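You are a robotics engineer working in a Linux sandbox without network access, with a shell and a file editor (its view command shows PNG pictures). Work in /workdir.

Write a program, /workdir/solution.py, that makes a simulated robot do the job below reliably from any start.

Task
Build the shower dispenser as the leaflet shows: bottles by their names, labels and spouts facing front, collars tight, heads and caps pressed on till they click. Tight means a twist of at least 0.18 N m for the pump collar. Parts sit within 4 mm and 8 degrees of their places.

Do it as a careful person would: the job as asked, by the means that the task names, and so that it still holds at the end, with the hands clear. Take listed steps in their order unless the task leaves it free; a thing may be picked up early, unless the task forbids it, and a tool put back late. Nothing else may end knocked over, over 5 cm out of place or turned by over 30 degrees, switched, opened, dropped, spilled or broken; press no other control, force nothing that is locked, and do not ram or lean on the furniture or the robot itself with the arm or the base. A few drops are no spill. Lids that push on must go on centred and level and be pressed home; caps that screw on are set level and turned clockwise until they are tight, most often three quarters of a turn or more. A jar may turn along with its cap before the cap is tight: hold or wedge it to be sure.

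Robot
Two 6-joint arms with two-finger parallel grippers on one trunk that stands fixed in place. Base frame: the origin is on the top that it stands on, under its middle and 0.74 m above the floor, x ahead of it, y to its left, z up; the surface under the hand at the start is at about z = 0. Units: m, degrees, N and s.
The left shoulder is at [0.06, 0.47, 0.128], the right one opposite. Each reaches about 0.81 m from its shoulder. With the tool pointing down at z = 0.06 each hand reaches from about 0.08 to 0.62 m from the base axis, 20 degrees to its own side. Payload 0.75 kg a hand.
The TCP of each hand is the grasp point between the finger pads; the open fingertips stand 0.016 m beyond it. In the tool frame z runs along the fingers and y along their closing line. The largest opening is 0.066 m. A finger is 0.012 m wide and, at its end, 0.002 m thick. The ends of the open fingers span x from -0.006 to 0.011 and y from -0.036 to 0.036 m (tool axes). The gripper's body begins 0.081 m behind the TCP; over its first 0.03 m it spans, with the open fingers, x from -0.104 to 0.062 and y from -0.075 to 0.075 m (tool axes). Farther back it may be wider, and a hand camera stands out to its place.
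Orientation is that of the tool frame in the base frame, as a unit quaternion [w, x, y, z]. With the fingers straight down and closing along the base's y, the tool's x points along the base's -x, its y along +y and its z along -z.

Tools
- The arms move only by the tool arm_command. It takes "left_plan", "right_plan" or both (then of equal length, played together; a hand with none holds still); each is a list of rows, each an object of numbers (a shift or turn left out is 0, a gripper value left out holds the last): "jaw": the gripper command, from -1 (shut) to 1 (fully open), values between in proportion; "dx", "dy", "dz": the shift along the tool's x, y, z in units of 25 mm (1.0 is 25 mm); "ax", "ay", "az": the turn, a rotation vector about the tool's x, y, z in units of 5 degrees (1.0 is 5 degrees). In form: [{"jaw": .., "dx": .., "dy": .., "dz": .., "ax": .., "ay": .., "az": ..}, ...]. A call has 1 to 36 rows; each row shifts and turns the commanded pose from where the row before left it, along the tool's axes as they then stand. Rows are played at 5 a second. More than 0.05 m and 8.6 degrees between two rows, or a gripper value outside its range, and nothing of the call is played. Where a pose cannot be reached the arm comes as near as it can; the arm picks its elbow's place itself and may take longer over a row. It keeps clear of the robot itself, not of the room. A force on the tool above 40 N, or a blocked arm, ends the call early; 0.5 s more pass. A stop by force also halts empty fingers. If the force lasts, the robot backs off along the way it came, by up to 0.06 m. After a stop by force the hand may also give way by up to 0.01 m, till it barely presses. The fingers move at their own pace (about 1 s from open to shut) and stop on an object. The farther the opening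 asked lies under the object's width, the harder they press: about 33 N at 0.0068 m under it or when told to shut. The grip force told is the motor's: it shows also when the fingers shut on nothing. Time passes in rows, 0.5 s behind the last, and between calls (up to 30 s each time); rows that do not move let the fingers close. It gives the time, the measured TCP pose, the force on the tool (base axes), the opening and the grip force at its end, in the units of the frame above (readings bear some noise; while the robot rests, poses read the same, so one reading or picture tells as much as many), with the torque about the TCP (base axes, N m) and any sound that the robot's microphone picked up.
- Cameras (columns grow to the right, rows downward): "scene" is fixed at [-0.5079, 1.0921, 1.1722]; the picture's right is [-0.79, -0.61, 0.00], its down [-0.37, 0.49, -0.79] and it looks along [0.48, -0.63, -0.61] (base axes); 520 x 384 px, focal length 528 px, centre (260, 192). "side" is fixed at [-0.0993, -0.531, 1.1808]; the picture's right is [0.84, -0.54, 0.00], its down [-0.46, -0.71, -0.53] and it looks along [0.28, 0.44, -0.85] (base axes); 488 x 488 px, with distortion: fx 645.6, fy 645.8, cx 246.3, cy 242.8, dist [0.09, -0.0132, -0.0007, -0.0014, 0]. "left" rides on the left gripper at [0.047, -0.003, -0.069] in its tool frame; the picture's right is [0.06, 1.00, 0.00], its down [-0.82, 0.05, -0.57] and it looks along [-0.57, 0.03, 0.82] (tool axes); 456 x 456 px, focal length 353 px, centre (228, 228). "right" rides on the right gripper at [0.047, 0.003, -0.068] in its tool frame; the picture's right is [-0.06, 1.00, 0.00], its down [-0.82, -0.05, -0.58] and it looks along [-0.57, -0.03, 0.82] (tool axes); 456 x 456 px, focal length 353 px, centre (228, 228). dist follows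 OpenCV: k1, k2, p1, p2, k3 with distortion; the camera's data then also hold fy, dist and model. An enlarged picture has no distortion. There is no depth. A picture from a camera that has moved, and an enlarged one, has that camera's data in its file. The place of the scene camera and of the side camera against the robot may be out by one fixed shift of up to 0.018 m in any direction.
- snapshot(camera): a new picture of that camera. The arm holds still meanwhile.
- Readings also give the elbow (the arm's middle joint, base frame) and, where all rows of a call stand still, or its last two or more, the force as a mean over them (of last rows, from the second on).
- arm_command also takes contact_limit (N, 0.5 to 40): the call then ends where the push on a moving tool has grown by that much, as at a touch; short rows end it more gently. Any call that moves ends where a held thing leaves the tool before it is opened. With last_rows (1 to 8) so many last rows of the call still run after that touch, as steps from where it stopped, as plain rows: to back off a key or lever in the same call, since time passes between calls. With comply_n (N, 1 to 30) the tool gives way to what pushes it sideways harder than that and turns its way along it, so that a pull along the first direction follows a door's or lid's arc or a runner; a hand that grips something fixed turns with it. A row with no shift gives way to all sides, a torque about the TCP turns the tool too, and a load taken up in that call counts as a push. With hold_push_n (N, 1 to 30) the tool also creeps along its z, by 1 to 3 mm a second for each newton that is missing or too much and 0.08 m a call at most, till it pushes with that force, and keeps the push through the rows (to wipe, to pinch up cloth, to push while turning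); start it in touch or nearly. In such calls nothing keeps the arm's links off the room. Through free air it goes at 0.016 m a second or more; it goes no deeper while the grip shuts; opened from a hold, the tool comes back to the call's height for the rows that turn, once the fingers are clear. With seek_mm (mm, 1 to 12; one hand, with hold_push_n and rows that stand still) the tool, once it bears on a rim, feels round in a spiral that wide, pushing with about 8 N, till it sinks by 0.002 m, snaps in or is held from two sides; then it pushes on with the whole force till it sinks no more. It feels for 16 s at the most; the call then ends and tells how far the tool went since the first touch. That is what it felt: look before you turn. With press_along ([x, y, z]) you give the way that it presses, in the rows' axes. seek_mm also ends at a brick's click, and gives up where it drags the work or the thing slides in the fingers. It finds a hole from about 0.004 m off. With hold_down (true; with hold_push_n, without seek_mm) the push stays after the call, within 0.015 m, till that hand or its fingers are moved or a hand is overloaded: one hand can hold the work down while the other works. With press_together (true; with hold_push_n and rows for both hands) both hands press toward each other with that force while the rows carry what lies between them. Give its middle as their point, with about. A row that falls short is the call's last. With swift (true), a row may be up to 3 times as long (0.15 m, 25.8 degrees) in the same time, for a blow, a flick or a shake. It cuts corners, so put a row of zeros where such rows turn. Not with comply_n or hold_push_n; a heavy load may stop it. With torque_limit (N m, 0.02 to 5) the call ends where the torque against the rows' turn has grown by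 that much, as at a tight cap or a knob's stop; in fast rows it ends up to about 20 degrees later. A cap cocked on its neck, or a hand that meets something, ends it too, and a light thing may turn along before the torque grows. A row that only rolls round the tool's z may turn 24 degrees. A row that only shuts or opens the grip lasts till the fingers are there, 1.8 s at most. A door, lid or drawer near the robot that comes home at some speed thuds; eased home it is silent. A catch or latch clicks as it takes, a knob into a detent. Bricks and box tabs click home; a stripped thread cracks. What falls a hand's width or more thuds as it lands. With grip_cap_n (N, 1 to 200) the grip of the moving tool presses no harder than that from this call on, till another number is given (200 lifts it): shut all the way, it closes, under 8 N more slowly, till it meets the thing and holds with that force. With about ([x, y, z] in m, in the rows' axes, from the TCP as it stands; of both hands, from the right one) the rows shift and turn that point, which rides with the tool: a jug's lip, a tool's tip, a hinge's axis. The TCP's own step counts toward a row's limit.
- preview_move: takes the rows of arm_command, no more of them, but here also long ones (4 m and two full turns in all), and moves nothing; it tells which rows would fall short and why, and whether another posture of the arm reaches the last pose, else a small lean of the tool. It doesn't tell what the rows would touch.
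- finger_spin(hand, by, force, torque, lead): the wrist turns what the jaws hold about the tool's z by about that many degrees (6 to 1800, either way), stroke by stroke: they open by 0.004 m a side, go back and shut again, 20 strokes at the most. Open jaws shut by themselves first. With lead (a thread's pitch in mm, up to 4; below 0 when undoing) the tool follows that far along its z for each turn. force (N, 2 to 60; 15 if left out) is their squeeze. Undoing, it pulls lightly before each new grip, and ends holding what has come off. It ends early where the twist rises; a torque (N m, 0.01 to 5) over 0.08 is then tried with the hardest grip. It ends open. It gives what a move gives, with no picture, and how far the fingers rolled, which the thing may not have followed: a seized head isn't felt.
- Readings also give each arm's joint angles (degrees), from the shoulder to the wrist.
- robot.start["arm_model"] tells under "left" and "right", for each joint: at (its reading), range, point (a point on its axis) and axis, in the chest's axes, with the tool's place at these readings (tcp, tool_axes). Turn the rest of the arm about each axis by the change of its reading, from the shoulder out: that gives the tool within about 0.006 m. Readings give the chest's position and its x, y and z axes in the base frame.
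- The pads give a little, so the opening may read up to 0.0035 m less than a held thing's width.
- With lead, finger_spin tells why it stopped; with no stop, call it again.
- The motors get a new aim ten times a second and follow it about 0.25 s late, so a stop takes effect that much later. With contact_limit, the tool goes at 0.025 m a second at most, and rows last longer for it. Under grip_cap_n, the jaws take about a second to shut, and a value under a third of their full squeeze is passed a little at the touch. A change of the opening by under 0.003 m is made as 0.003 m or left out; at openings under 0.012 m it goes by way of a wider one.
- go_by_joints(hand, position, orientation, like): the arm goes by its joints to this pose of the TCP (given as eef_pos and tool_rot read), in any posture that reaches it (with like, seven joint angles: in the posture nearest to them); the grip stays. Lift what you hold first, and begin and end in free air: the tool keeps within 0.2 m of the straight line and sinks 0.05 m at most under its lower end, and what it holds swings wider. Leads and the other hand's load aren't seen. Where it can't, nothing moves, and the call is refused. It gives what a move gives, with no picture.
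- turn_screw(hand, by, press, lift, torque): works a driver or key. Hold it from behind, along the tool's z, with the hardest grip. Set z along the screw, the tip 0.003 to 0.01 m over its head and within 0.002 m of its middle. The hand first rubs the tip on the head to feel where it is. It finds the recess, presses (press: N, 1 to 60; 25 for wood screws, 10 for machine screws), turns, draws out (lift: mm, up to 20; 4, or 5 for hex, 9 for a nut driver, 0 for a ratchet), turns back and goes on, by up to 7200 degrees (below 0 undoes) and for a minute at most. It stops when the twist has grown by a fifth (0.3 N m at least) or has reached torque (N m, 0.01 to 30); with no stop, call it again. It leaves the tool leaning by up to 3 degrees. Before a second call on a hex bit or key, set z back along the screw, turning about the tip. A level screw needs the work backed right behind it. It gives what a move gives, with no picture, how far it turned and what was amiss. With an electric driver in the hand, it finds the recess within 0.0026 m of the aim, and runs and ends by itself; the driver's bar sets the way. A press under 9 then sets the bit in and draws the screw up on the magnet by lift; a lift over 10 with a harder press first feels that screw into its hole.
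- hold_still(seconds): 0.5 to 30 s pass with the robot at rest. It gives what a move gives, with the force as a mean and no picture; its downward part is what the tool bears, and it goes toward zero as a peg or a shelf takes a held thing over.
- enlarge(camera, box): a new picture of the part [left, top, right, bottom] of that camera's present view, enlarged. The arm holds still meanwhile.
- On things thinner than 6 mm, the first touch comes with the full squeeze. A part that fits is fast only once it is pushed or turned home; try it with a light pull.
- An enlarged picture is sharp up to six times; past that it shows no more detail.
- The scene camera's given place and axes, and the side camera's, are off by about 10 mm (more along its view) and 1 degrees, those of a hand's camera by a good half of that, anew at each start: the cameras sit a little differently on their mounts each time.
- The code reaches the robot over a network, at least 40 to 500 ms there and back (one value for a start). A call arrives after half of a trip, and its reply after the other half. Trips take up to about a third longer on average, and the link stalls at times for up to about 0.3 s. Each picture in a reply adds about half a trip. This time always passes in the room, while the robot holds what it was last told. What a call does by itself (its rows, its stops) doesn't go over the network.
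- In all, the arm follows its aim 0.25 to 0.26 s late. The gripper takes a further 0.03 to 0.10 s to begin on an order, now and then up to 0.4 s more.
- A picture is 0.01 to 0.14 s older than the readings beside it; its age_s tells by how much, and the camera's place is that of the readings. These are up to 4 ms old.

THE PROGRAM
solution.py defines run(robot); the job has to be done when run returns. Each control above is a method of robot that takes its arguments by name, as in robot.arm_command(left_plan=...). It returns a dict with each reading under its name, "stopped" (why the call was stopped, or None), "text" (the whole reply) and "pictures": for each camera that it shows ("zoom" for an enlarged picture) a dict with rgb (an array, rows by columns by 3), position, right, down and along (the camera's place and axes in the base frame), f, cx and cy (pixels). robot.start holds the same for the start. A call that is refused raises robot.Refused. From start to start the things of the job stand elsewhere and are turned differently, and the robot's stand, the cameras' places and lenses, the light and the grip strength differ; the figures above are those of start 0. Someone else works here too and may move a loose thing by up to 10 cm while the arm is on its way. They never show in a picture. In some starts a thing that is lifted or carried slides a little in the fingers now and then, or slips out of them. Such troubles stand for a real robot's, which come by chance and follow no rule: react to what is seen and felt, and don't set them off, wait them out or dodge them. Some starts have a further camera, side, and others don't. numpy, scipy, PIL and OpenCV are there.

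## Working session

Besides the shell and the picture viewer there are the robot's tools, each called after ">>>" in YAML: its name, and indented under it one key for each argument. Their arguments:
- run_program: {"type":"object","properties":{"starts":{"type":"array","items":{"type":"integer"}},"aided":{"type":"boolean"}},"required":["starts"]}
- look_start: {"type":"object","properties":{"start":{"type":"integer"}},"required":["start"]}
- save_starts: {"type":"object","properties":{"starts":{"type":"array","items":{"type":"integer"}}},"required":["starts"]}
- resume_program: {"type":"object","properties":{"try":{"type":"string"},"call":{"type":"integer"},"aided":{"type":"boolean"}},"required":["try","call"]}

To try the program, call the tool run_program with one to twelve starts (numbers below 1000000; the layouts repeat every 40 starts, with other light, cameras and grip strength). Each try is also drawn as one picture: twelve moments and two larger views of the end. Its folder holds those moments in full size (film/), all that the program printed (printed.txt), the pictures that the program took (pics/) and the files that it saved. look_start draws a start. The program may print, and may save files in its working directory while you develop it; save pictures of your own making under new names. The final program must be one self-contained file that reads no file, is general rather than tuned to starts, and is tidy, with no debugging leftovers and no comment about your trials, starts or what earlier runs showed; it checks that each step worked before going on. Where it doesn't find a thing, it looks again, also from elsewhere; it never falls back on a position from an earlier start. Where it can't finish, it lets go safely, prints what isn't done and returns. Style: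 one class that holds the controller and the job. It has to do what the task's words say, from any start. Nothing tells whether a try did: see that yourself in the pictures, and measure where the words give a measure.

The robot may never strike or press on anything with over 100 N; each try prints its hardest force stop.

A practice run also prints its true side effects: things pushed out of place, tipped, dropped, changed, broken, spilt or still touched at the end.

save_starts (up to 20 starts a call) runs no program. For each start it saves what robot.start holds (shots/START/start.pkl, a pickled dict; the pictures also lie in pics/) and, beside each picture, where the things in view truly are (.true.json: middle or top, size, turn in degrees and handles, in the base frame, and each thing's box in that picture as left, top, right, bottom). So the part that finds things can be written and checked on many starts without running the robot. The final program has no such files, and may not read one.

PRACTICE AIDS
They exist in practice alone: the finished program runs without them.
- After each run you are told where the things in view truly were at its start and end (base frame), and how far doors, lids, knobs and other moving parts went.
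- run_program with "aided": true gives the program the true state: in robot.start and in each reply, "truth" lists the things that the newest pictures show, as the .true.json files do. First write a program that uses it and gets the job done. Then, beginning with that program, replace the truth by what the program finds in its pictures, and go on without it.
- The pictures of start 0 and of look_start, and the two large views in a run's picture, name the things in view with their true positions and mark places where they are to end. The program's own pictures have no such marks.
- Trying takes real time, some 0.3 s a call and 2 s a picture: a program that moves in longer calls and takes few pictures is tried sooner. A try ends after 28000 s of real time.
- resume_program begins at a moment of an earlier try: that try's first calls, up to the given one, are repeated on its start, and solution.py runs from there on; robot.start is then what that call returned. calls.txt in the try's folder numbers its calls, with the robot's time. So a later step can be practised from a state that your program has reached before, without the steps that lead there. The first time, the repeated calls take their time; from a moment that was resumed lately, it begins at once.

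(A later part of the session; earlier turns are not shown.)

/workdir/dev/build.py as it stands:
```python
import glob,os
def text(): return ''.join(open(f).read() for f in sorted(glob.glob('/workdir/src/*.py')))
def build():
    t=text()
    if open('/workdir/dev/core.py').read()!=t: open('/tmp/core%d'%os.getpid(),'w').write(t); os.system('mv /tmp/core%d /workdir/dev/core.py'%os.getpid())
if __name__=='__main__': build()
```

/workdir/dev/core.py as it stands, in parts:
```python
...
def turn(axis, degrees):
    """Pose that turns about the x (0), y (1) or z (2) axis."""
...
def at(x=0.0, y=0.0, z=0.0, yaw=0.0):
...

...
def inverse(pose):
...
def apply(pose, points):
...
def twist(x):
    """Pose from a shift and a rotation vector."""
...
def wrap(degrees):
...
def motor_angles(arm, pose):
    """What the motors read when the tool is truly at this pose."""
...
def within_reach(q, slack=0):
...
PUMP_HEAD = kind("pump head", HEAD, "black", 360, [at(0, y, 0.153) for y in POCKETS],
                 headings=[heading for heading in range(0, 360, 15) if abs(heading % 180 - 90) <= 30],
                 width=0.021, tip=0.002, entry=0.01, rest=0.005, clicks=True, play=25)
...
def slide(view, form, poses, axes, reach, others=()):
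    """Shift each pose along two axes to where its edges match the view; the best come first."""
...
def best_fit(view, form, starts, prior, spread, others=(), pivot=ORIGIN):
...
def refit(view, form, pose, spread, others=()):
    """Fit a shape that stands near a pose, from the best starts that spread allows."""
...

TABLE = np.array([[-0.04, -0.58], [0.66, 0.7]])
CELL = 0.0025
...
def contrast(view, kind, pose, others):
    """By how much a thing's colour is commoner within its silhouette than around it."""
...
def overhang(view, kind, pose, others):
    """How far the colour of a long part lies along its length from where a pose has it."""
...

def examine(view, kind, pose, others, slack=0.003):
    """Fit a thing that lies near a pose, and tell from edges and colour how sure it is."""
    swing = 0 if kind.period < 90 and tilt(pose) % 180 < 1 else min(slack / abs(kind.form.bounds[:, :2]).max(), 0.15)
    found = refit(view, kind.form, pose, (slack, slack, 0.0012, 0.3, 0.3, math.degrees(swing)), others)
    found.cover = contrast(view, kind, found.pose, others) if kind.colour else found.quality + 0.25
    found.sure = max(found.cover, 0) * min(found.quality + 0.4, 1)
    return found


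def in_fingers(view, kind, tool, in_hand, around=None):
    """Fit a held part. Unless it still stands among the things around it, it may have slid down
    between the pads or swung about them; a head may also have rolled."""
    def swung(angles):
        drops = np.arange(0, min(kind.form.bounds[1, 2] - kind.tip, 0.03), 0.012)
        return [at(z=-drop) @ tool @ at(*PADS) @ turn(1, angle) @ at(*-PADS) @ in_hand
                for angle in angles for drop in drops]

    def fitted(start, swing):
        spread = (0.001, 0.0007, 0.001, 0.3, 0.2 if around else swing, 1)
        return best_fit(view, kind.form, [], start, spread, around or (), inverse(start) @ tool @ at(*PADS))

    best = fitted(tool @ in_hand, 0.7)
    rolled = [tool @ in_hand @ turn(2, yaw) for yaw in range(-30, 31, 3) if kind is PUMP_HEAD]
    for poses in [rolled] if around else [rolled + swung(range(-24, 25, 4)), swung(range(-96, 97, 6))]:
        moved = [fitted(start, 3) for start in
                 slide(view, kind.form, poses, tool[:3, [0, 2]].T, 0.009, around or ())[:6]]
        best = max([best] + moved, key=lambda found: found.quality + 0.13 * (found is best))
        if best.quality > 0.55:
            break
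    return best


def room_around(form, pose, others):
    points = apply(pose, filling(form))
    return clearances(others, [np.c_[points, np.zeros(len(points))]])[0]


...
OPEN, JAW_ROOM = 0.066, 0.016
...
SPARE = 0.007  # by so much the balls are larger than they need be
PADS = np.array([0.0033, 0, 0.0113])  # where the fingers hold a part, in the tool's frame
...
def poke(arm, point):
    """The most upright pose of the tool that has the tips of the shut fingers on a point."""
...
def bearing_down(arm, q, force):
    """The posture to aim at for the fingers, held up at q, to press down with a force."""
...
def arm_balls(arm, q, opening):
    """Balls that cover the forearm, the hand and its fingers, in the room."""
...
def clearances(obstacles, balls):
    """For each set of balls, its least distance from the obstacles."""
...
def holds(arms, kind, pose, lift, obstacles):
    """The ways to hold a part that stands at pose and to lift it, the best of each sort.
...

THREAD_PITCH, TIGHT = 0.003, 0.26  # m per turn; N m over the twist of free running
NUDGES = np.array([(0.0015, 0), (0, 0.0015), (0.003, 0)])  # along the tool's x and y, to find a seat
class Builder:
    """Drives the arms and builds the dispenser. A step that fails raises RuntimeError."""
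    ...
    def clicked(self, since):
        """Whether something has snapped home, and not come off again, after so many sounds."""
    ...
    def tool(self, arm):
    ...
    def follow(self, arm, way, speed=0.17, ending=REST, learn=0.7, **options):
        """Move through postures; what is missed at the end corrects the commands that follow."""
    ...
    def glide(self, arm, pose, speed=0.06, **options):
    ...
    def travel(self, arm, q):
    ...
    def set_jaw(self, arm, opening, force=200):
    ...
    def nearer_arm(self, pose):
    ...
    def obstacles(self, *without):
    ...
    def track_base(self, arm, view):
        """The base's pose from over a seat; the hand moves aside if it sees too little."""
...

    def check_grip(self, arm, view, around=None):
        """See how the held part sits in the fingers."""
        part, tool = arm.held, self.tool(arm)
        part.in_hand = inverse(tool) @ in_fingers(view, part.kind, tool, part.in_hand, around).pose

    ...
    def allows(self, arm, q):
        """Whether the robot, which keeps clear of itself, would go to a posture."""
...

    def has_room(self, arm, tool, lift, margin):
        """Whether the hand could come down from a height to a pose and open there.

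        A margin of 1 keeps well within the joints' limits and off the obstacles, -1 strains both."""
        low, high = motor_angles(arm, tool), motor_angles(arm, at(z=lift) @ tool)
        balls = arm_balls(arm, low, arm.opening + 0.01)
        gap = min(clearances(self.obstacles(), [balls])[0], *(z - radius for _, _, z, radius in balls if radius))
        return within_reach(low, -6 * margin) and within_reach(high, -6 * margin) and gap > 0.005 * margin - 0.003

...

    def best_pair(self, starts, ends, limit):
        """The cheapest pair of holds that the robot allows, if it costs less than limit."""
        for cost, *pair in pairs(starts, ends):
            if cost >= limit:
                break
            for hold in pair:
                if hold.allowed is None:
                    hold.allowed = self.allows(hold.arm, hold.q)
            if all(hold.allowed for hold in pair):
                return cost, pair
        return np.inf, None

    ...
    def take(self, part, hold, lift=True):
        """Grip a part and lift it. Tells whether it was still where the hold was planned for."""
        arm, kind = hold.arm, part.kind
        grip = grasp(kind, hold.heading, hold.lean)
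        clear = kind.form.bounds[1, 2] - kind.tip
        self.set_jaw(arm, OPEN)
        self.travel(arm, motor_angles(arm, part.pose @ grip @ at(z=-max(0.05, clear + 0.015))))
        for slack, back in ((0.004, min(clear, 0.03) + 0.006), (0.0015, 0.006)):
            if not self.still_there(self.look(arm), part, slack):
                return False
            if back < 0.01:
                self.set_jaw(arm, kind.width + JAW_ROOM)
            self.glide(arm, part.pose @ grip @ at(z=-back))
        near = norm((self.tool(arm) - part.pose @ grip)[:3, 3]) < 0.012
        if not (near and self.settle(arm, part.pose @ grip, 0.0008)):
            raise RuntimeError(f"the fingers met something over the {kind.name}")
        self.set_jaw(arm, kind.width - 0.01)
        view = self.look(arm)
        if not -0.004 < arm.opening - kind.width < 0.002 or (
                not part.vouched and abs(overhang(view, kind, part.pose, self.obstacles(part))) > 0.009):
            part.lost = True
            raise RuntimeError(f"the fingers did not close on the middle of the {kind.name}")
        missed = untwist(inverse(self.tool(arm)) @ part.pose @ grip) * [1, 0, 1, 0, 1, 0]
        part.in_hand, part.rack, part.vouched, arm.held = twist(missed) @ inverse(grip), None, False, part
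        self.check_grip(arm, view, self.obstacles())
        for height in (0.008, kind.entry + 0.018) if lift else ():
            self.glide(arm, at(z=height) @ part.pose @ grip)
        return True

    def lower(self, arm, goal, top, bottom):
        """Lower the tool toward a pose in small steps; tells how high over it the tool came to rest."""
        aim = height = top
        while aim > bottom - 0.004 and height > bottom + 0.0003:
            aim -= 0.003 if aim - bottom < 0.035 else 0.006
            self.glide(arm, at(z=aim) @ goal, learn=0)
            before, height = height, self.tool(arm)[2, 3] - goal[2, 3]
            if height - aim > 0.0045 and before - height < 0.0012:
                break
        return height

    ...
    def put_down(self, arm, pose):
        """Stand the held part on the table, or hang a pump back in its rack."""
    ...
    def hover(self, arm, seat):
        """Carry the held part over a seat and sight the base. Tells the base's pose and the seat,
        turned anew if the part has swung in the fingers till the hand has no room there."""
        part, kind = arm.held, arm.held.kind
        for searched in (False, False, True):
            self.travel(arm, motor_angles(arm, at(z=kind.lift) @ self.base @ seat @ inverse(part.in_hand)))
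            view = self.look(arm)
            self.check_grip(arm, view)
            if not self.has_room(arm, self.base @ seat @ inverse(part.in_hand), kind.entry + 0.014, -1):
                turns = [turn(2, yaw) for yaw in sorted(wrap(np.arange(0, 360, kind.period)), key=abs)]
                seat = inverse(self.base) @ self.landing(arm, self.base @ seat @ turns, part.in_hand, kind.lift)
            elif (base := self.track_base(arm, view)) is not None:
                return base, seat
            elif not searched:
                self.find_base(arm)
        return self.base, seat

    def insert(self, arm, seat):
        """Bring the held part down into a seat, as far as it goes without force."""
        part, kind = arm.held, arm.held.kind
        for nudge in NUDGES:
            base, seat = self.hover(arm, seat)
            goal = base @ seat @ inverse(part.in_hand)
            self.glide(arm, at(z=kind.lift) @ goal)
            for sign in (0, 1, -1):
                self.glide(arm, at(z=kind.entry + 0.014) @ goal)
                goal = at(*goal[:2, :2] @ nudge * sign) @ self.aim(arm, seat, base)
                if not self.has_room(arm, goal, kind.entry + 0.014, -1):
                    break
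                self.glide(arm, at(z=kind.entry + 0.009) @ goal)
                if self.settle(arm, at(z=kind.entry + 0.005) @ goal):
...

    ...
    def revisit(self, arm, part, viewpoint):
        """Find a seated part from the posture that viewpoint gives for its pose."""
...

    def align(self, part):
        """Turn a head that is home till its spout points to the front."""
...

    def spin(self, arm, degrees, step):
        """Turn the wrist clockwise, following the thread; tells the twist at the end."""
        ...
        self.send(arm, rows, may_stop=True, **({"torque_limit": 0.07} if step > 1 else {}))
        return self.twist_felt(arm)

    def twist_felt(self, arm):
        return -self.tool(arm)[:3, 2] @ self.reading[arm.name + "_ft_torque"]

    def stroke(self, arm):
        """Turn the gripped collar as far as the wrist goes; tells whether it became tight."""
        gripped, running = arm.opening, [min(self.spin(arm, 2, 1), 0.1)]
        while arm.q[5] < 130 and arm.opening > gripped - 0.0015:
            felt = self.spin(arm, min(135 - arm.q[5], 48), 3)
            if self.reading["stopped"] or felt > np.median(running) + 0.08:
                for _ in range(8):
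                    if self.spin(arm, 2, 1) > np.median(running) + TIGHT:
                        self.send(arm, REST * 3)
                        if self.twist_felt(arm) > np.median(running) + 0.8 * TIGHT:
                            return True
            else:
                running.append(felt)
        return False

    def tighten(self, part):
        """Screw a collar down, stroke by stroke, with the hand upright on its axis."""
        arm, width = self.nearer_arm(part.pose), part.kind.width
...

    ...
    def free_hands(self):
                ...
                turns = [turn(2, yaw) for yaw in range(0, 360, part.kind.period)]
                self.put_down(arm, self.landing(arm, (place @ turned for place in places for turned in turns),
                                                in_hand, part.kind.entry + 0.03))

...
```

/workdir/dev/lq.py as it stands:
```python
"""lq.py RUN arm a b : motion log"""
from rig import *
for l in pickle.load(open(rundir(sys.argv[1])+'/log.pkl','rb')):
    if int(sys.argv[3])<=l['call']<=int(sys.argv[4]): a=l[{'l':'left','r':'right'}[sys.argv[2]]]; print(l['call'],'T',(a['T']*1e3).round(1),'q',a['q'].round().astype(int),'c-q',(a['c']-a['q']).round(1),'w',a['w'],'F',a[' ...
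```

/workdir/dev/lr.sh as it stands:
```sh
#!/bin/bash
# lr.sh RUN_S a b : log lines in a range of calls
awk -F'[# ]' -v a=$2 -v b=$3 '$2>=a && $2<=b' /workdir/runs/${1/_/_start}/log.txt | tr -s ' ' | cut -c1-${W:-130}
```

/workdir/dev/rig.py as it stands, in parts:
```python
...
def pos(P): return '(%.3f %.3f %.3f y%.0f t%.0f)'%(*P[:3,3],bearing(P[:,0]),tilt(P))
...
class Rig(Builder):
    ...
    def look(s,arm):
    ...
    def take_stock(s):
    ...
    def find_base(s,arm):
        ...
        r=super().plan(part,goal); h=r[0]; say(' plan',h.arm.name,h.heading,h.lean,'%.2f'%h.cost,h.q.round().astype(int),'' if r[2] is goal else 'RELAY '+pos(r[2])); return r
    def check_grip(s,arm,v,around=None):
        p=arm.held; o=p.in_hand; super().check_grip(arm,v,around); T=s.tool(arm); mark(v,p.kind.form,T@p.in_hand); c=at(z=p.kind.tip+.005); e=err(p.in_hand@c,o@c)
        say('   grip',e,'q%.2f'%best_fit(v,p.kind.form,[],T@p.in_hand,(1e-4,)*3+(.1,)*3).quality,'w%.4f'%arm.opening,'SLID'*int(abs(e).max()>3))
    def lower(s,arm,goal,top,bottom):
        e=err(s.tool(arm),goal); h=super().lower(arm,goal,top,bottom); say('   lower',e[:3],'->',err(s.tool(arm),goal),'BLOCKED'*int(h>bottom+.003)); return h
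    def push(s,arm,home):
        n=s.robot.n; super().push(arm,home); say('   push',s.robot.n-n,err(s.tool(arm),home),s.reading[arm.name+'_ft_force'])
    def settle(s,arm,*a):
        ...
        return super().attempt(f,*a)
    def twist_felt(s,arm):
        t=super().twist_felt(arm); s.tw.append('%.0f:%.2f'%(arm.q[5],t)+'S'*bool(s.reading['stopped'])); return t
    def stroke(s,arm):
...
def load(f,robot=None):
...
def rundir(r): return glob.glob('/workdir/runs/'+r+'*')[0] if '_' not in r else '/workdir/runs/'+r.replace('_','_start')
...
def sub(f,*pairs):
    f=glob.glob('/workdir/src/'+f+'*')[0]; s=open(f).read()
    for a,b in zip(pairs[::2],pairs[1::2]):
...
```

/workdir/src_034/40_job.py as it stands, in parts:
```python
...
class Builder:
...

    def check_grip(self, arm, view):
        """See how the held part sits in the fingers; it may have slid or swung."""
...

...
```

View /workdir/view/a.png

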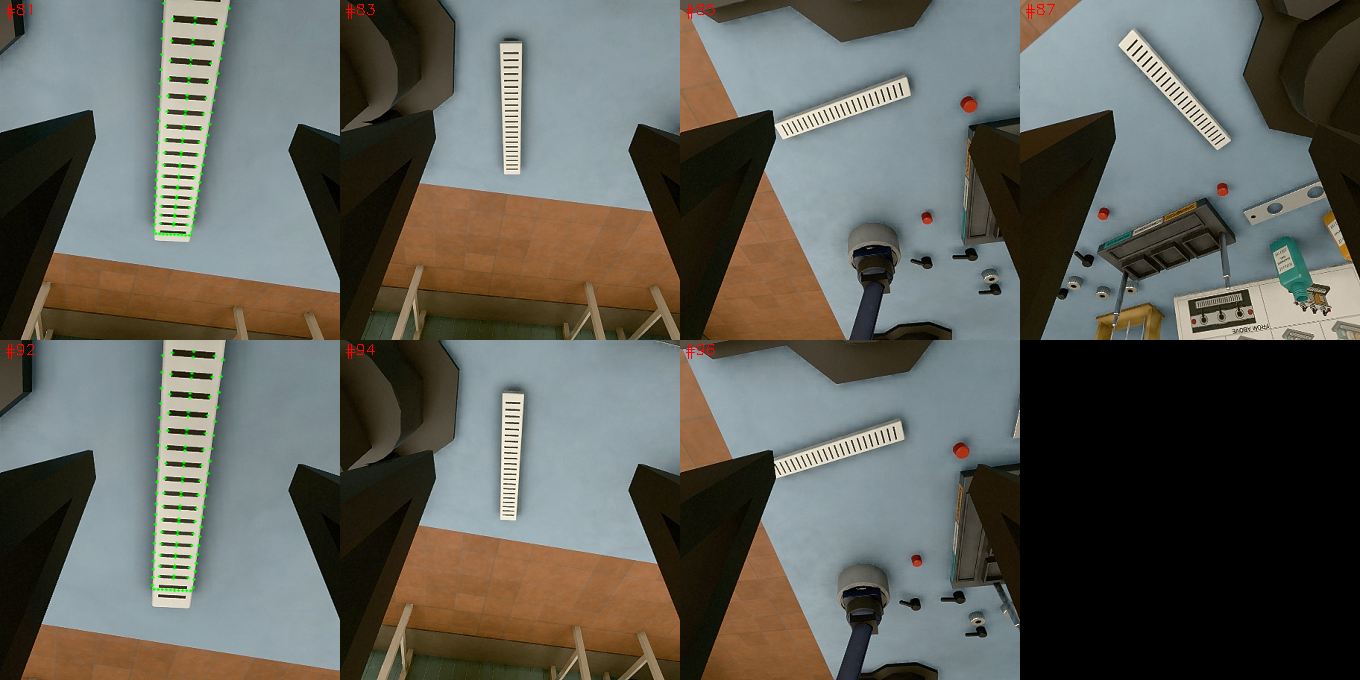

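```bash
cd /workdir/dev && python3 t2.py 037_11 head 1120 1175; python3 lq.py 037_11 r 1140 1169 | cut -c1-150 | tr -s ' ' | awk '{print}' | sed 's/q \[[^]]*\] c-q \[[^]]*\]//'; python3 sv.py 037_11 4 340 1123-1172
```

```text
1123 true [0.081, -0.324, 0.009] -117.0 tilt 0 | est-true [ 1.2  2.9 -0.3] yaw -116.6 axis [-0.   0.1]
1125 true [0.081, -0.324, 0.009] -117.0 tilt 0 | est-true [ 1.   3.  -0.6] yaw -116.6 axis [-0.   0.1]
1130 true [0.083, -0.322, 0.009] -124.0 tilt 0 | est-true [0.7 2.3 3.5] yaw -124.6 axis [0.4 0.4]
1134 true [0.182, -0.123, 0.2] -90.0 tilt 1 | est-true [1.5 1.7 4.9] yaw -90.2 axis [0.3 0. ]
1139 true [0.185, -0.123, 0.184] -90.0 tilt 1 | est-true [1.6 2.4 4.7] yaw -90.7 axis [-0.2 -0.2]
1153 true [0.186, -0.121, 0.164] -90.0 tilt 2 | est-true [1.2 1.8 0.4] yaw -89.8 axis [-2.2 -0.1]
1156 true [0.186, -0.121, 0.164] -90.0 tilt 2 | est-true [ 0.7  1.8 -0.8] yaw -89.9 axis [-0.6 -0.2]
1172 true [0.186, -0.12, 0.164] -90.0 tilt 7 | est-true [ 0.2  2.  -0.2] yaw -90.4 axis [-0.1  1.3]
1140 T [ 192.4 -117.4 184.3]  w 0.0199 F [0.2, 0.6, 2.6]
1141 T [ 191.6 -117.3 181.1]  w 0.0199 F [0.3, 1.3, 2.8]
1142 T [ 192.7 -117. 180.2]  w 0.0199 F [-1.0, -5.9, -1.3]
1143 T [ 192.5 -116.5 180.7]  w 0.0199 F [-0.7, -7.2, -3.5]
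1144 T [ 192.6 -115.8 178.7]  w 0.0199 F [0.4, 0.8, 3.9]
1145 T [ 192.9 -115.2 178.1]  w 0.0199 F [-0.6, 0.0, 8.4]
1146 T [ 192.9 -115.1 176.6]  w 0.0199 F [-1.8, 1.6, 9.1]
1147 T [ 193.8 -115.4 174.9]  w 0.0199 F [-1.0, -0.8, 13.8]
1148 T [ 194.4 -115.4 172.9]  w 0.0199 F [-2.6, 2.3, 15.9]
1149 T [ 194.7 -115.6 173. ]  w 0.0199 F [-0.3, -4.0, 0.7]
1150 T [ 194.9 -115.3 172.5]  w 0.0308 F [-0.2, -0.4, 1.4]
1151 T [ 168.3 -105.2 220. ]  w 0.0308 F [-0.4, -3.1, 0.2]
1152 T [ 168.2 -105.1 220. ]  w 0.0655 F [0.3, -4.7, -0.4]
1154 T [ 168.2 -104.9 220.1]  w 0.0655 F [-0.2, -4.1, -1.5]
1155 T [ 204.2 -122.7 221.4]  w 0.0655 F [-3.3, -5.5, -2.8]
1157 T [ 204.9 -120.8 221.7]  w 0.0 F [-1.7, -5.7, -2.7]
1158 T [ 205.2 -119.3 203.5]  w 0.0 F [-0.2, 2.1, 3.5]
1159 T [ 205.6 -120.3 199. ]  w 0.0 F [3.2, 6.1, 2.9]
1160 T [ 205.4 -120.9 198.2]  w 0.0 F [2.2, 6.3, 0.3]
1161 T [ 204.3 -120.8 197.3]  w 0.0 F [2.2, 4.4, 0.8]
1162 T [ 204.6 -120. 196.4]  w 0.0 F [2.0, 5.5, 0.9]
1163 T [ 204.6 -120.4 193.3]  w 0.0 F [3.1, 8.1, 2.2]
1164 T [ 204.4 -120.4 189.8]  w 0.0 F [0.6, 2.6, 7.6]
1165 T [ 204.7 -120. 189.6]  w 0.0 F [0.1, -0.7, 9.2]
1166 T [ 205.2 -118.5 188.4]  w 0.0 F [0.8, 2.8, 14.5]
1167 T [ 205.2 -118.3 188.4]  w 0.0 F [-0.7, -0.8, 5.7]
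1168 T [ 205. -118.6 222.7]  w 0.0 F [1.1, 1.1, -3.4]
1169 T [ 204.9 -119.3 224.6]  w 0.0659 F [-0.9, -0.6, -4.7]
```

View /workdir/view/a.png

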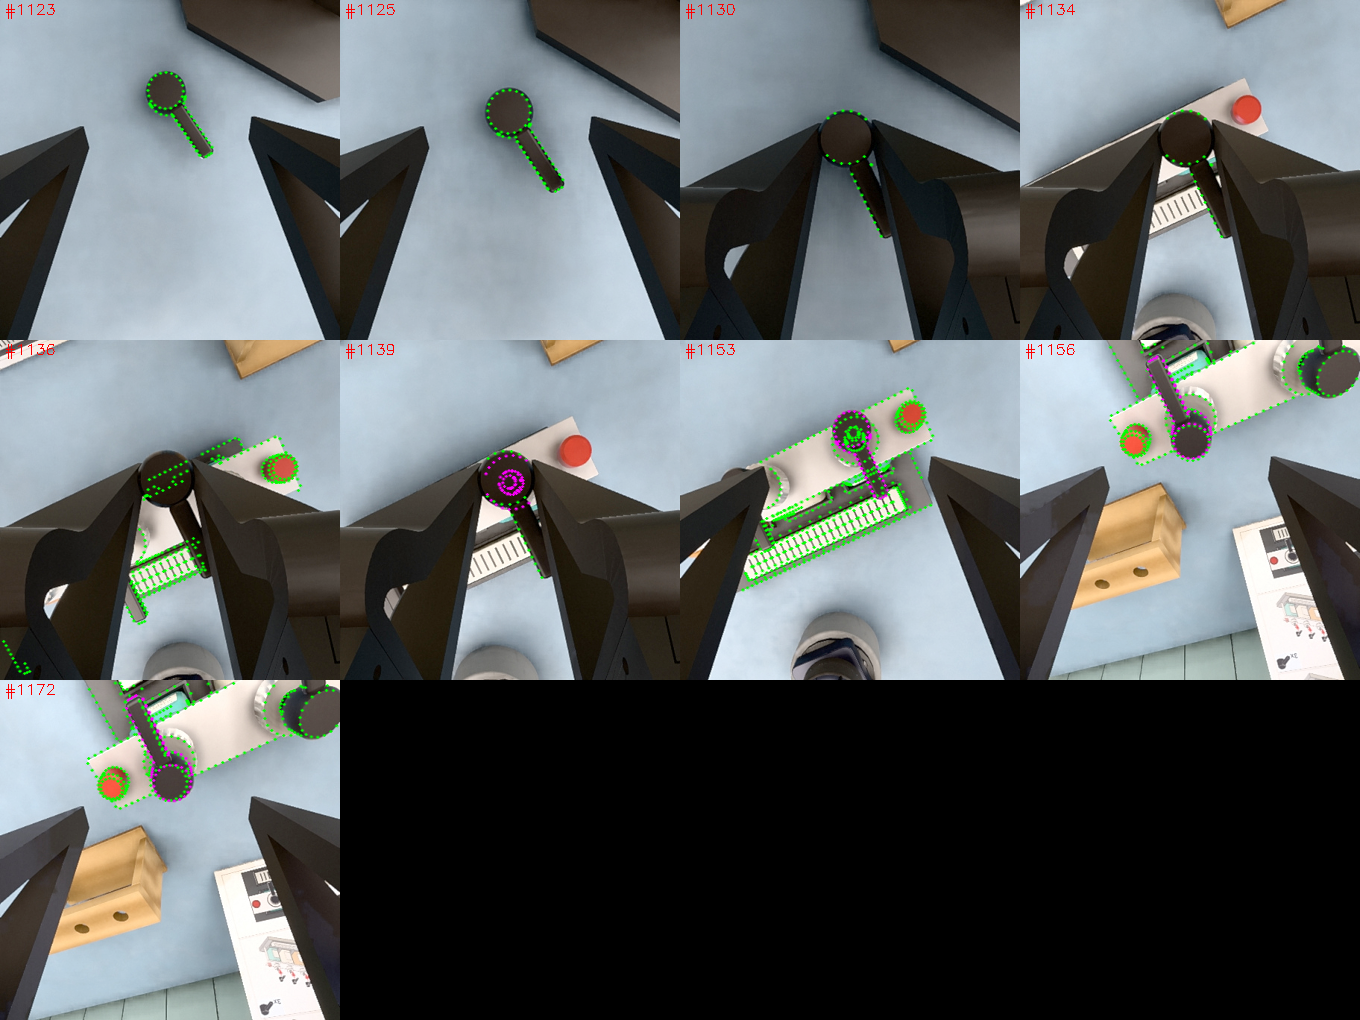

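```bash
cd /workdir/dev && W=220 ./lr.sh 037_13 884 935; python3 lq.py 037_13 r 888 906 | tr -s ' ' | sed 's/q \[[^]]*\] c-q \[[^]]*\]//'; grep -h "stroke.*True" ../runs/037_start*/log.txt | awk '{print $3,$(NF-5),$(NF-4),$(NF-3),$(NF-2),$(NF-1)}' | paste - - | cut -c1-150
```

```text
#896 STOP stopped in row 1 (right hand): the held thing left the tool; the commanded pose is now the measured one
#901 stroke w0.0313 -153:0.04 -105:0.08 -57:0.07 -9:0.04 39:0.07 62:0.02S 63:0.14 65:0.20 67:0.11 68:0.17 71:0.20 72:0.26 74:0.29 76:0.30 124:0.25 127:-0.07 129:0.04 130:0.00S 132:-0.02 134:0.01 135:0.04 137:-0.01 139:0.
#907 tighten refit [-0.2 -0.9 -0.3 -0. -0.1 -0. ] q0.34 n27 
#907 TROUBLE the collar has moved
#912 sight_dispenser fit [ 2.6 0. 0. -0.1 -0.2 -1.2] q0.41 n325 
#912 sight_dispenser refit [ 2.2 -10.1 0.2 0. -0.3 -1.2] q0.56 n351 
#912 revisit refit [-1. 0.3 0.9 0.4 0.4 -0. ] q0.96 n29 
#912 contrast 0.99
#915 tighten refit [ 0.1 0.2 -0.2 0.1 -0.1 -0. ] q0.90 n31 
#935 stroke w0.0312 -153:0.08 -151:-0.01S -150:0.05 -148:0.32 -147:0.31 -145:0.32 -142:0.21 -140:0.26 -138:0.17 -136:0.10 -131:-0.02S -130:0.06 -129:0.28 -127:0.37 -127:0.28 -125:0.42 -125:0.36 w0.0304 True
888 T [306.2 -71.7 140.5]  w 0.0306 F [1.3, 1.3, 2.9]
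889 T [306.2 -71.9 140.7]  w 0.0304 F [-3.3, -3.1, -0.2]
890 T [306.4 -71.7 140.6]  w 0.0304 F [3.6, 4.8, 4.4]
891 T [306.3 -71.9 140.7]  w 0.0304 F [-3.1, -4.8, -0.4]
892 T [306.3 -71.7 140.7]  w 0.0304 F [3.8, 4.6, 3.4]
893 T [302.4 -66.4 141.8]  w 0.0256 F [-1.9, 2.7, 0.0]
894 T [301.6 -64.8 141.5]  w 0.0225 F [-0.2, 7.3, 0.5]
895 T [301.7 -64.7 141.7]  w 0.0211 F [-0.6, 6.0, -0.1]
896 T [299.6 -64.9 142.4]  w 0.0 F [-1.5, -3.0, -1.4]
897 T [299.3 -64.7 142.5]  w 0.0 F [-2.7, -3.7, -1.6]
898 T [299.2 -64.6 142.5]  w 0.0 F [-2.9, -2.7, -3.3]
899 T [299.4 -64.4 142.6]  w 0.0 F [-0.4, 0.5, 0.5]
900 T [299.1 -64.5 143.2]  w 0.0 F [-4.4, -5.0, -4.5]
901 T [299.5 -64.1 143.3]  w 0.0 F [-0.9, -1.0, -1.0]
902 T [300.8 -61.8 138.6]  w 0.0 F [-3.6, -3.9, 3.7]
903 T [300.2 -61.6 135.8]  w 0.0409 F [-1.6, -1.8, 1.8]
904 T [302.3 -60.1 152. ]  w 0.0411 F [2.4, 3.8, 0.5]
905 T [308. -69.5 156.9]  w 0.0411 F [3.1, 3.2, 1.3]
906 T [309.1 -73.1 155.5]  w 0.0409 F [0.6, 1.0, -1.0]
w0.0312 63:0.02 64:0.31 66:0.37 66:0.31 w0.0312	w0.0304 68:-0.01 69:0.25 71:0.35 71:0.27 w0.0304
w0.0312 80:-0.05S 81:0.11 82:0.42 83:0.36 w0.0304	w0.0312 64:0.38 65:0.25 66:0.34 67:0.28 w0.0312
w0.0308 61:0.17 62:0.31 64:0.42 64:0.35 w0.0304	w0.0308 61:0.17 62:0.30 64:0.40 65:0.32 w0.0308
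w0.0313 85:0.33 85:0.25 86:0.40 86:0.33 w0.0306	w0.0306 65:0.32 65:0.24 67:0.37 67:0.25 w0.0304
w0.0312 -127:0.37 -127:0.28 -125:0.42 -125:0.36 w0.0304	w0.0311 64:0.34 65:0.20 67:0.31 67:0.28 w0.0311
w0.0304 68:0.28 69:0.30 71:0.36 71:0.30 w0.0304	w0.0311 78:0.18 79:0.28 81:0.34 81:0.27 w0.0304
w0.0313 83:0.01S 84:0.25 86:0.34 86:0.29 w0.0306	w0.0310 70:0.25 72:0.29 74:0.36 74:0.28 w0.0302
w0.0310 72:0.33 73:0.24 74:0.36 75:0.30 w0.0302	w0.0312 65:0.02 66:0.30 68:0.34 68:0.28 w0.0312
w0.0302 64:0.09 66:0.30 67:0.41 68:0.37 w0.0302	w0.0304 64:0.31 64:0.22 66:0.34 66:0.30 w0.0302
w0.0306 64:-0.03S 65:0.05 66:0.32 66:0.28 w0.0306	w0.0313 83:0.00S 84:0.06 85:0.37 85:0.33 w0.0304
w0.0311 62:0.11 64:0.28 65:0.38 66:0.29 w0.0311	w0.0309 65:0.04 66:0.27 68:0.44 68:0.29 w0.0309
w0.0304 68:0.28 70:0.30 71:0.37 72:0.35 w0.0304	w0.0307 68:0.25 69:0.28 71:0.32 71:0.31 w0.0304
w0.0311 63:-0.06S 65:0.15 66:0.32 66:0.24 w0.0311	w0.0304 69:0.34 69:0.25 71:0.42 71:0.36 w0.0304
w0.0311 75:0.34 75:0.26 77:0.42 77:0.33 w0.0304	w0.0304 62:0.07 64:0.31 65:0.38 66:0.34 w0.0304
w0.0308 63:0.05 64:0.28 66:0.38 66:0.37 w0.0308	w0.0304 64:0.01 66:0.31 68:0.36 68:0.28 w0.0302
w0.0307 65:0.25 67:0.27 69:0.36 69:0.29 w0.0302	w0.0304 65:0.02 66:0.29 68:0.42 68:0.33 w0.0307
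w0.0304 63:0.32 64:0.22 65:0.37 65:0.30 w0.0304	
```

```bash
cd /workdir/dev && W=170 ./lr.sh 037_18 945 1010; ./lr.sh 037_19 545 580
```

```text
#946 sight_dispenser fit [ 0. -0. -0.3 0.1 -0.1 -0. ] q0.77 n232 
#946 revisit refit [-0.7 -0.3 -1.1 0.7 0.6 -0.3] q0.74 n71 
#946 contrast 0.98
#946 INSTALL pump head 0.00 t1749
#948 plan left 90 0 0.67 [-91 55 41 2 83 101] 
#952 still_there examine [-0.1 -5.2 -0.3 -0. -0.1 -4.5] q0.94 n71 c0.80
#954 still_there examine [ 0.2 -0.1 -0.1 -0. -0.1 -0. ] q0.94 n71 c0.62
#961 grip [ 0.1 -0.4 -1. 0. 0. -0.4] q0.97 w0.0202 
#964 SHORT left hand out of reach, approached as far as the arm can: row 8 (row 8: the arm would meet the robot's body; short by 0.004 m and 0.0 degrees)
#965 grip [ 5.5 -0.2 -1.4 0.7 60. -1. ] q0.89 w0.0202 SLID
#965 sight_dispenser fit [0. 0. 0. 0. 0. 0.] q0.00 n0 
#965 sight_dispenser refit [0. 0. 0. 0. 0. 0.] q0.00 n0 
#965 SEARCH base
#966 SHORT left hand out of reach, approached as far as the arm can: row 1 (row 1: joint 5 at its end (1 is at the shoulder); short by 0.019 m and 2.0 degrees)
#969 SHORT left hand out of reach, approached as far as the arm can: row 1 (row 1: the arm would meet the robot's body; short by 0.017 m and 7.0 degrees)
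#970 SHORT left hand out of reach, approached as far as the arm can: row 7 (row 7: joint 5 at its end (1 is at the shoulder); short by 0.008 m and 6.0 degrees)
#972 SHORT left hand out of reach, approached as far as the arm can: row 5 (row 5: the arm would meet the robot's body; short by 0.005 m and 3.0 degrees)
#974 found (0.254 0.107 0.000 y1 t0)
#975 SHORT left hand out of reach, approached as far as the arm can: row 11 (row 11: joint 5 at its end (1 is at the shoulder); short by 0.008 m and 4.0 degrees)
#976 grip [ -0.6 0.2 0.8 -0.2 -11.6 -0.5] q0.79 w0.0202 SLID
#976 sight_dispenser fit [ 0.1 0. -0.5 0. 0.1 0.2] q0.76 n298 
#977 SHORT left hand out of reach, approached as far as the arm can: row 1 (row 1: joint 5 at its end (1 is at the shoulder); short by 0.019 m and 4.0 degrees)
#978 SHORT left hand out of reach, approached as far as the arm can: row 1 (row 1: joint 5 at its end (1 is at the shoulder); short by 0.025 m and 4.0 degrees)
#979 grip [ 0.4 -0.2 0.5 -22.4 0.1 -19.2] q0.91 w0.0202 SLID
#979 aim refit [-0.1 -0. 0. -0. 0. 0. ] q0.71 n31 
#980 SHORT left hand out of reach, approached as far as the arm can: row 1 (row 1: joint 5 at its end (1 is at the shoulder); short by 0.03 m and 4.0 degrees)
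#981 grip [-0.5 0.5 -0.4 0. 0. 0.2] q0.89 w0.0202 
#981 TROUBLE the pump head cannot be set down as it is held
#982 SHORT left hand out of reach, approached as far as the arm can: row 1 (row 1: joint 5 at its end (1 is at the shoulder); short by 0.011 m and 2.0 degrees)
#983 grip [ 0.5 -0.2 -0.1 0. 0.1 -0.1] q0.92 w0.0202 
#984 LANDING (0.140 0.320 0.000 y45 t0)
#986 grip [ 0. -0. -0.6 0. -1.7 1.2] q0.87 w0.0202 
#993 lower [-0.4 0. 7.6] -> [-0.4 -0.7 0.5 0.3 0.4 0.7] 
#545 lower [ -0.1 -0.2 100.8] -> [-0.7 -0.7 -0.3 -0.2 0.1 -0.1] 
#550 sight_dispenser fit [ 0.1 0.7 -0.4 0.1 0.2 -0. ] q0.72 n628 
#550 sits refit [ 0.3 -0.2 0.1 0.1 -0.1 -0. ] q0.74 n74 
#550 INSTALL pump collar 0.07 t1002
#552 plan right 30 30 1.28 [ 34 19 112 42 53 -107] 
#555 still_there examine [2. 0.2 1.1 0.1 0. 0. ] q0.51 n48 c0.58
#557 still_there examine [-0.1 0.1 -0.4 0. 0. 0. ] q0.53 n48 c0.52
#562 grip [ 0.3 -0. 0.1 0. -0. -0. ] q0.76 w0.0309 
#566 grip [-0.8 -0.1 0. -0. 0.3 0.1] q0.95 w0.0309 
#566 sight_dispenser fit [-2.2 -0.5 0.3 0.1 -0.2 -1.2] q0.53 n169 
#566 sight_dispenser refit [ 1.7 0.7 -0.4 -0. -0.1 0.7] q0.47 n175 
#566 SEARCH base
#568 found (0.300 0.050 0.000 y0 t0)
#570 grip [-0.3 0. 0.4 -0. 0.1 0.1] q0.95 w0.0309 
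#570 sight_dispenser fit [-2.2 -0.6 0.4 0.1 -0.2 -1.2] q0.51 n173 
#570 sight_dispenser refit [ 1.7 0.4 -0.2 -0. -0. 0.7] q0.46 n179 
#570 SEARCH base
#572 found (0.300 0.050 0.000 y0 t0)
#574 grip [-0.1 0.3 0.2 -0. -0.2 -0. ] q0.95 w0.0309 
#574 sight_dispenser fit [-2.5 -0.3 0.2 0.1 -0.2 -1.2] q0.46 n173 
#574 sight_dispenser refit [ 1. 0.2 0.1 0. -0. 0.5] q0.43 n176 
#577 grip [ 0. 0.1 0.4 0. -0.1 -0. ] q0.95 w0.0309 
```

```bash
cd /workdir/dev && python3 - <<'E'
from rig import sub
def swap(f,a,b,new):
    import glob
    f=glob.glob('/workdir/src/'+f+'*')[0]; s=open(f).read(); i=s.index(a); j=s.index(b,i+1); open(f,'w').write(s[:i]+new+s[j:])
sub('32','''TABLE = np.array([[-0.04, -0.58], [0.66, 0.7]])''','''TABLE = np.array([[-0.15, -0.58], [0.66, 0.7]])''')
swap('32','def examine(','def room_around(','''def examine(view, kind, pose, others, slack=0.003):
    """Fit a thing that lies near a pose, and tell from edges and colour how sure it is."""
    swing = min(slack / abs(kind.form.bounds[:, :2]).max(), 0.15) * (kind.period > 90)
    spread = (slack, slack, 0.0012, 0.3, 0.3, math.degrees(swing))
    found = refit(view, kind.form, pose, spread, others)
    if abs(shift := overhang(view, kind, found.pose, others)) > 0.005:
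        found = refit(view, kind.form, found.pose @ at(y=shift), (0.001, 0.001, *spread[2:]), others)
    found.cover = contrast(view, kind, found.pose, others) if kind.colour else found.quality + 0.25
    found.sure = max(found.cover, 0) * min(found.quality + 0.4, 1)
    return found


def in_fingers(view, kind, tool, in_hand):
    """Fit a held part, which may have slid down between the pads or swung about them; a head may
    also have rolled."""
    def swung(angles):
        drops = np.arange(0, min(kind.form.bounds[1, 2] - kind.tip, 0.03), 0.012)
        return [at(z=-drop) @ tool @ at(*PADS) @ turn(1, angle) @ at(*-PADS) @ in_hand
                for angle in angles for drop in drops]

    def fitted(start, swing):
        spread = (0.001, 0.0007, 0.001, 0.3, swing, 1)
        return best_fit(view, kind.form, [], start, spread, pivot=inverse(start) @ tool @ at(*PADS))

    best = fitted(tool @ in_hand, 0.7)
    rolled = [tool @ in_hand @ turn(2, yaw) for yaw in range(-30, 31, 3) if kind is PUMP_HEAD]
    for poses in (rolled + swung(range(-24, 25, 4)), swung(range(-96, 97, 6))):
        moved = [fitted(start, 3) for start in slide(view, kind.form, poses, tool[:3, [0, 2]].T, 0.009)[:6]]
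        best = max([best] + moved, key=lambda found: found.quality + 0.13 * (found is best))
        if best.quality > 0.55:
            break
    return best


''')
sub('40','''    def check_grip(self, arm, view, around=None):''','''    def check_grip(self, arm, view):''','part.in_hand, around).pose','part.in_hand).pose',
'''        part.in_hand, part.rack, part.vouched, arm.held = twist(missed) @ inverse(grip), None, False, part
        self.check_grip(arm, view, self.obstacles())
''','''        gripped = refit(view, kind.form, self.tool(arm) @ twist(missed) @ inverse(grip),
                        (0.001, 0.001, 0.0005, 0.3, 0.3, 0.4 * kind.play), self.obstacles(part))
        part.in_hand = inverse(self.tool(arm)) @ gripped.pose
        part.rack, part.vouched, arm.held = None, False, part
''',
'''        aim = height = top
''','''        aim = height = before = top
''','''            self.glide(arm, at(z=aim) @ goal, learn=0)''','''            self.glide(arm, at(z=aim) @ goal, learn=0.3 * (before - height > 0.002))''',
'''THREAD_PITCH, TIGHT = 0.003, 0.26  # m per turn; N m over the twist of free running''','''THREAD_PITCH, TIGHT = 0.003, 0.19  # m per turn; N m over the twist of free running''')
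swap('40','    def has_room(','    def best_pair(','''    def has_room(self, arm, tool, gap=-SPARE):
        """Whether the arm could bring its load down to a pose of the tool and let go there."""
        low, high = (motor_angles(arm, at(z=rise) @ tool) for rise in (0, arm.held.kind.entry + 0.01))
        balls = arm_balls(arm, low, arm.opening + 0.01)
        return (within_reach(low, 2) and within_reach(high, np.array([2, 2, 10, 2, 2, 2]))
                and all(z > radius for _, _, z, radius in balls if radius)
                and clearances(self.obstacles(), [balls])[0] > gap and self.allows(arm, low))

    def landing(self, arm, poses, in_hand):
        """The first of some poses at which an arm can set down what it holds."""
        for pose in poses:
            if self.has_room(arm, pose @ inverse(in_hand), 0.002):
                return pose
        raise RuntimeError(f"the {arm.held.kind.name} cannot be set down as it is held")

''')
swap('40','        part, kind = arm.held, arm.held.kind\n        for searched in (False, False, True):','    def insert(','''        part, kind, searched = arm.held, arm.held.kind, False
        for _ in range(4):
            self.travel(arm, motor_angles(arm, at(z=kind.lift) @ self.base @ seat @ inverse(part.in_hand)))
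            view = self.look(arm)
            self.check_grip(arm, view)
            if not self.has_room(arm, self.base @ seat @ inverse(part.in_hand)):
                turns = [turn(2, yaw) for yaw in sorted(wrap(np.arange(0, 360, kind.period)), key=abs)]
                seat = inverse(self.base) @ self.landing(arm, self.base @ seat @ turns, part.in_hand)
            elif (base := self.track_base(arm, view)) is not None:
                return base, seat
            elif searched:
                return self.base, seat
            else:
                self.find_base(arm)
                searched = True
        raise RuntimeError(f"the {kind.name} does not stay put in the fingers")

''')
sub('40','''self.has_room(arm, goal, kind.entry + 0.014, -1)''','''self.has_room(arm, goal)''',
'''                self.put_down(arm, self.landing(arm, (place @ turned for place in places for turned in turns),
                                                in_hand, part.kind.entry + 0.03))''','''                poses = (place @ turned for place in places for turned in turns)
                self.put_down(arm, self.landing(arm, poses, in_hand))''')
swap('40','    def push(','    def align(','''    def push(self, arm, touch, travel, since):
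        """Push straight down from a pose, harder and harder, till something has clicked and sits flat."""
        drift = np.zeros(2)
        for force in range(3, 58, 3):
            q = bearing_down(arm, motor_angles(arm, at(*-drift) @ touch), force)
            went = self.follow(arm, [q], 0.03, learn=0, may_stop=True)
            off = (self.tool(arm) - touch)[:3, 3]
            if self.clicked(since) and force >= 24 or not went or off[2] < -travel - 0.005:
                break
            drift = (drift + 0.7 * off[:2]).clip(-0.006, 0.006)

    def press(self, part):
        """Press a cap or a head home with the tips of the shut fingers."""
        arm, kind, since = self.nearer_arm(part.pose), part.kind, len(self.sounds)
        self.revisit(arm, part, over_top)
        touch = poke(arm, apply(part.pose, (0, 0, kind.form.bounds[1, 2])))
        self.set_jaw(arm, 0, 10)
        self.glide(arm, at(z=0.011) @ touch)
        self.settle(arm, at(z=0.005) @ touch)
        self.lower(arm, touch, 0.005, 0.001)
        self.push(arm, touch, kind.rest, since)
        self.follow(arm, [arm.q], learn=0)
        self.glide(arm, at(z=0.03) @ touch)
        self.set_jaw(arm, OPEN)
        if not self.clicked(since):
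            raise RuntimeError(f"the {kind.name} did not click")

''')
swap('40','        return self.twist_felt(arm)','    def tighten(','''        return -self.tool(arm)[:3, 2] @ self.reading[arm.name + "_ft_torque"]

    def stroke(self, arm):
        """Turn the gripped collar as far as the wrist goes; tells whether it became tight.

        Against a twist the wrist goes in small steps. The fewer of the noisy readings show that
        twist, the higher they have to be."""
        gripped, running, felt, wary = arm.opening, [min(self.spin(arm, 2, 1), 0.1)], [], 0
        while arm.q[5] < 130 + 20 * bool(wary) and arm.opening > gripped - 0.0015 and len(felt) < 12:
            now = self.spin(arm, 2, 1) if wary else self.spin(arm, min(135 - arm.q[5], 48), 3)
            excess = now - max(np.median(running), 0.04)
            felt = felt + [excess] if wary else []
            if any(np.mean(felt[-count:]) > TIGHT + 0.15 / count for count in range(2, len(felt) + 1)):
                return True
            wary = 5 if self.reading["stopped"] or excess > 0.08 else max(wary - 1, 0)
            running += [] if wary else [now]
        return False

''')
s=open('rig.py').read()
s=s.replace("def check_grip(s,arm,v,around=None)","def check_grip(s,arm,v)").replace("check_grip(arm,v,around)","check_grip(arm,v)").replace("def twist_felt(s,arm):\n        t=super().twist_felt(arm)","def spin(s,arm,*a):\n        t=super().spin(arm,*a)").replace("def push(s,arm,home):","def push(s,arm,home,*a):").replace("super().push(arm,home)","super().push(arm,home,*a)")
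s+='''def swap(f,a,b,new):
    f=glob.glob('/workdir/src/'+f+'*')[0]; s=open(f).read(); i=s.index(a); j=s.index(b,i+1); open(f,'w').write(s[:i]+new+s[j:])
'''
open('rig.py','w').write(s)
E
python3 lint.py; python3 - <<'E'
from rig import *
j=load(rundir('037_16')+'/cal.ck'); t=time.time(); j.scan=lambda: print('SCAN') or j.views; j.read_label=lambda *a:0
Builder.take_stock(j); print(time.time()-t); print(*[p.kind.name[-6:]+('LOST' if p.lost else pos(p.pose)) for p in j.parts if p.kind.period==180])
E
```

```text
unused globals []
unknown attrs [] unused methods []
unused locals spot {'score'}
unused locals tool {'self'}
lines 1866 long [(1641, 116), (1743, 117), (1776, 118)]
17.86385202407837
p rack(0.437 -0.164 0.001 y175 t0) ck bar(0.253 0.390 -0.001 y-1 t0) p grid(-0.005 0.287 -0.001 y99 t0)
```

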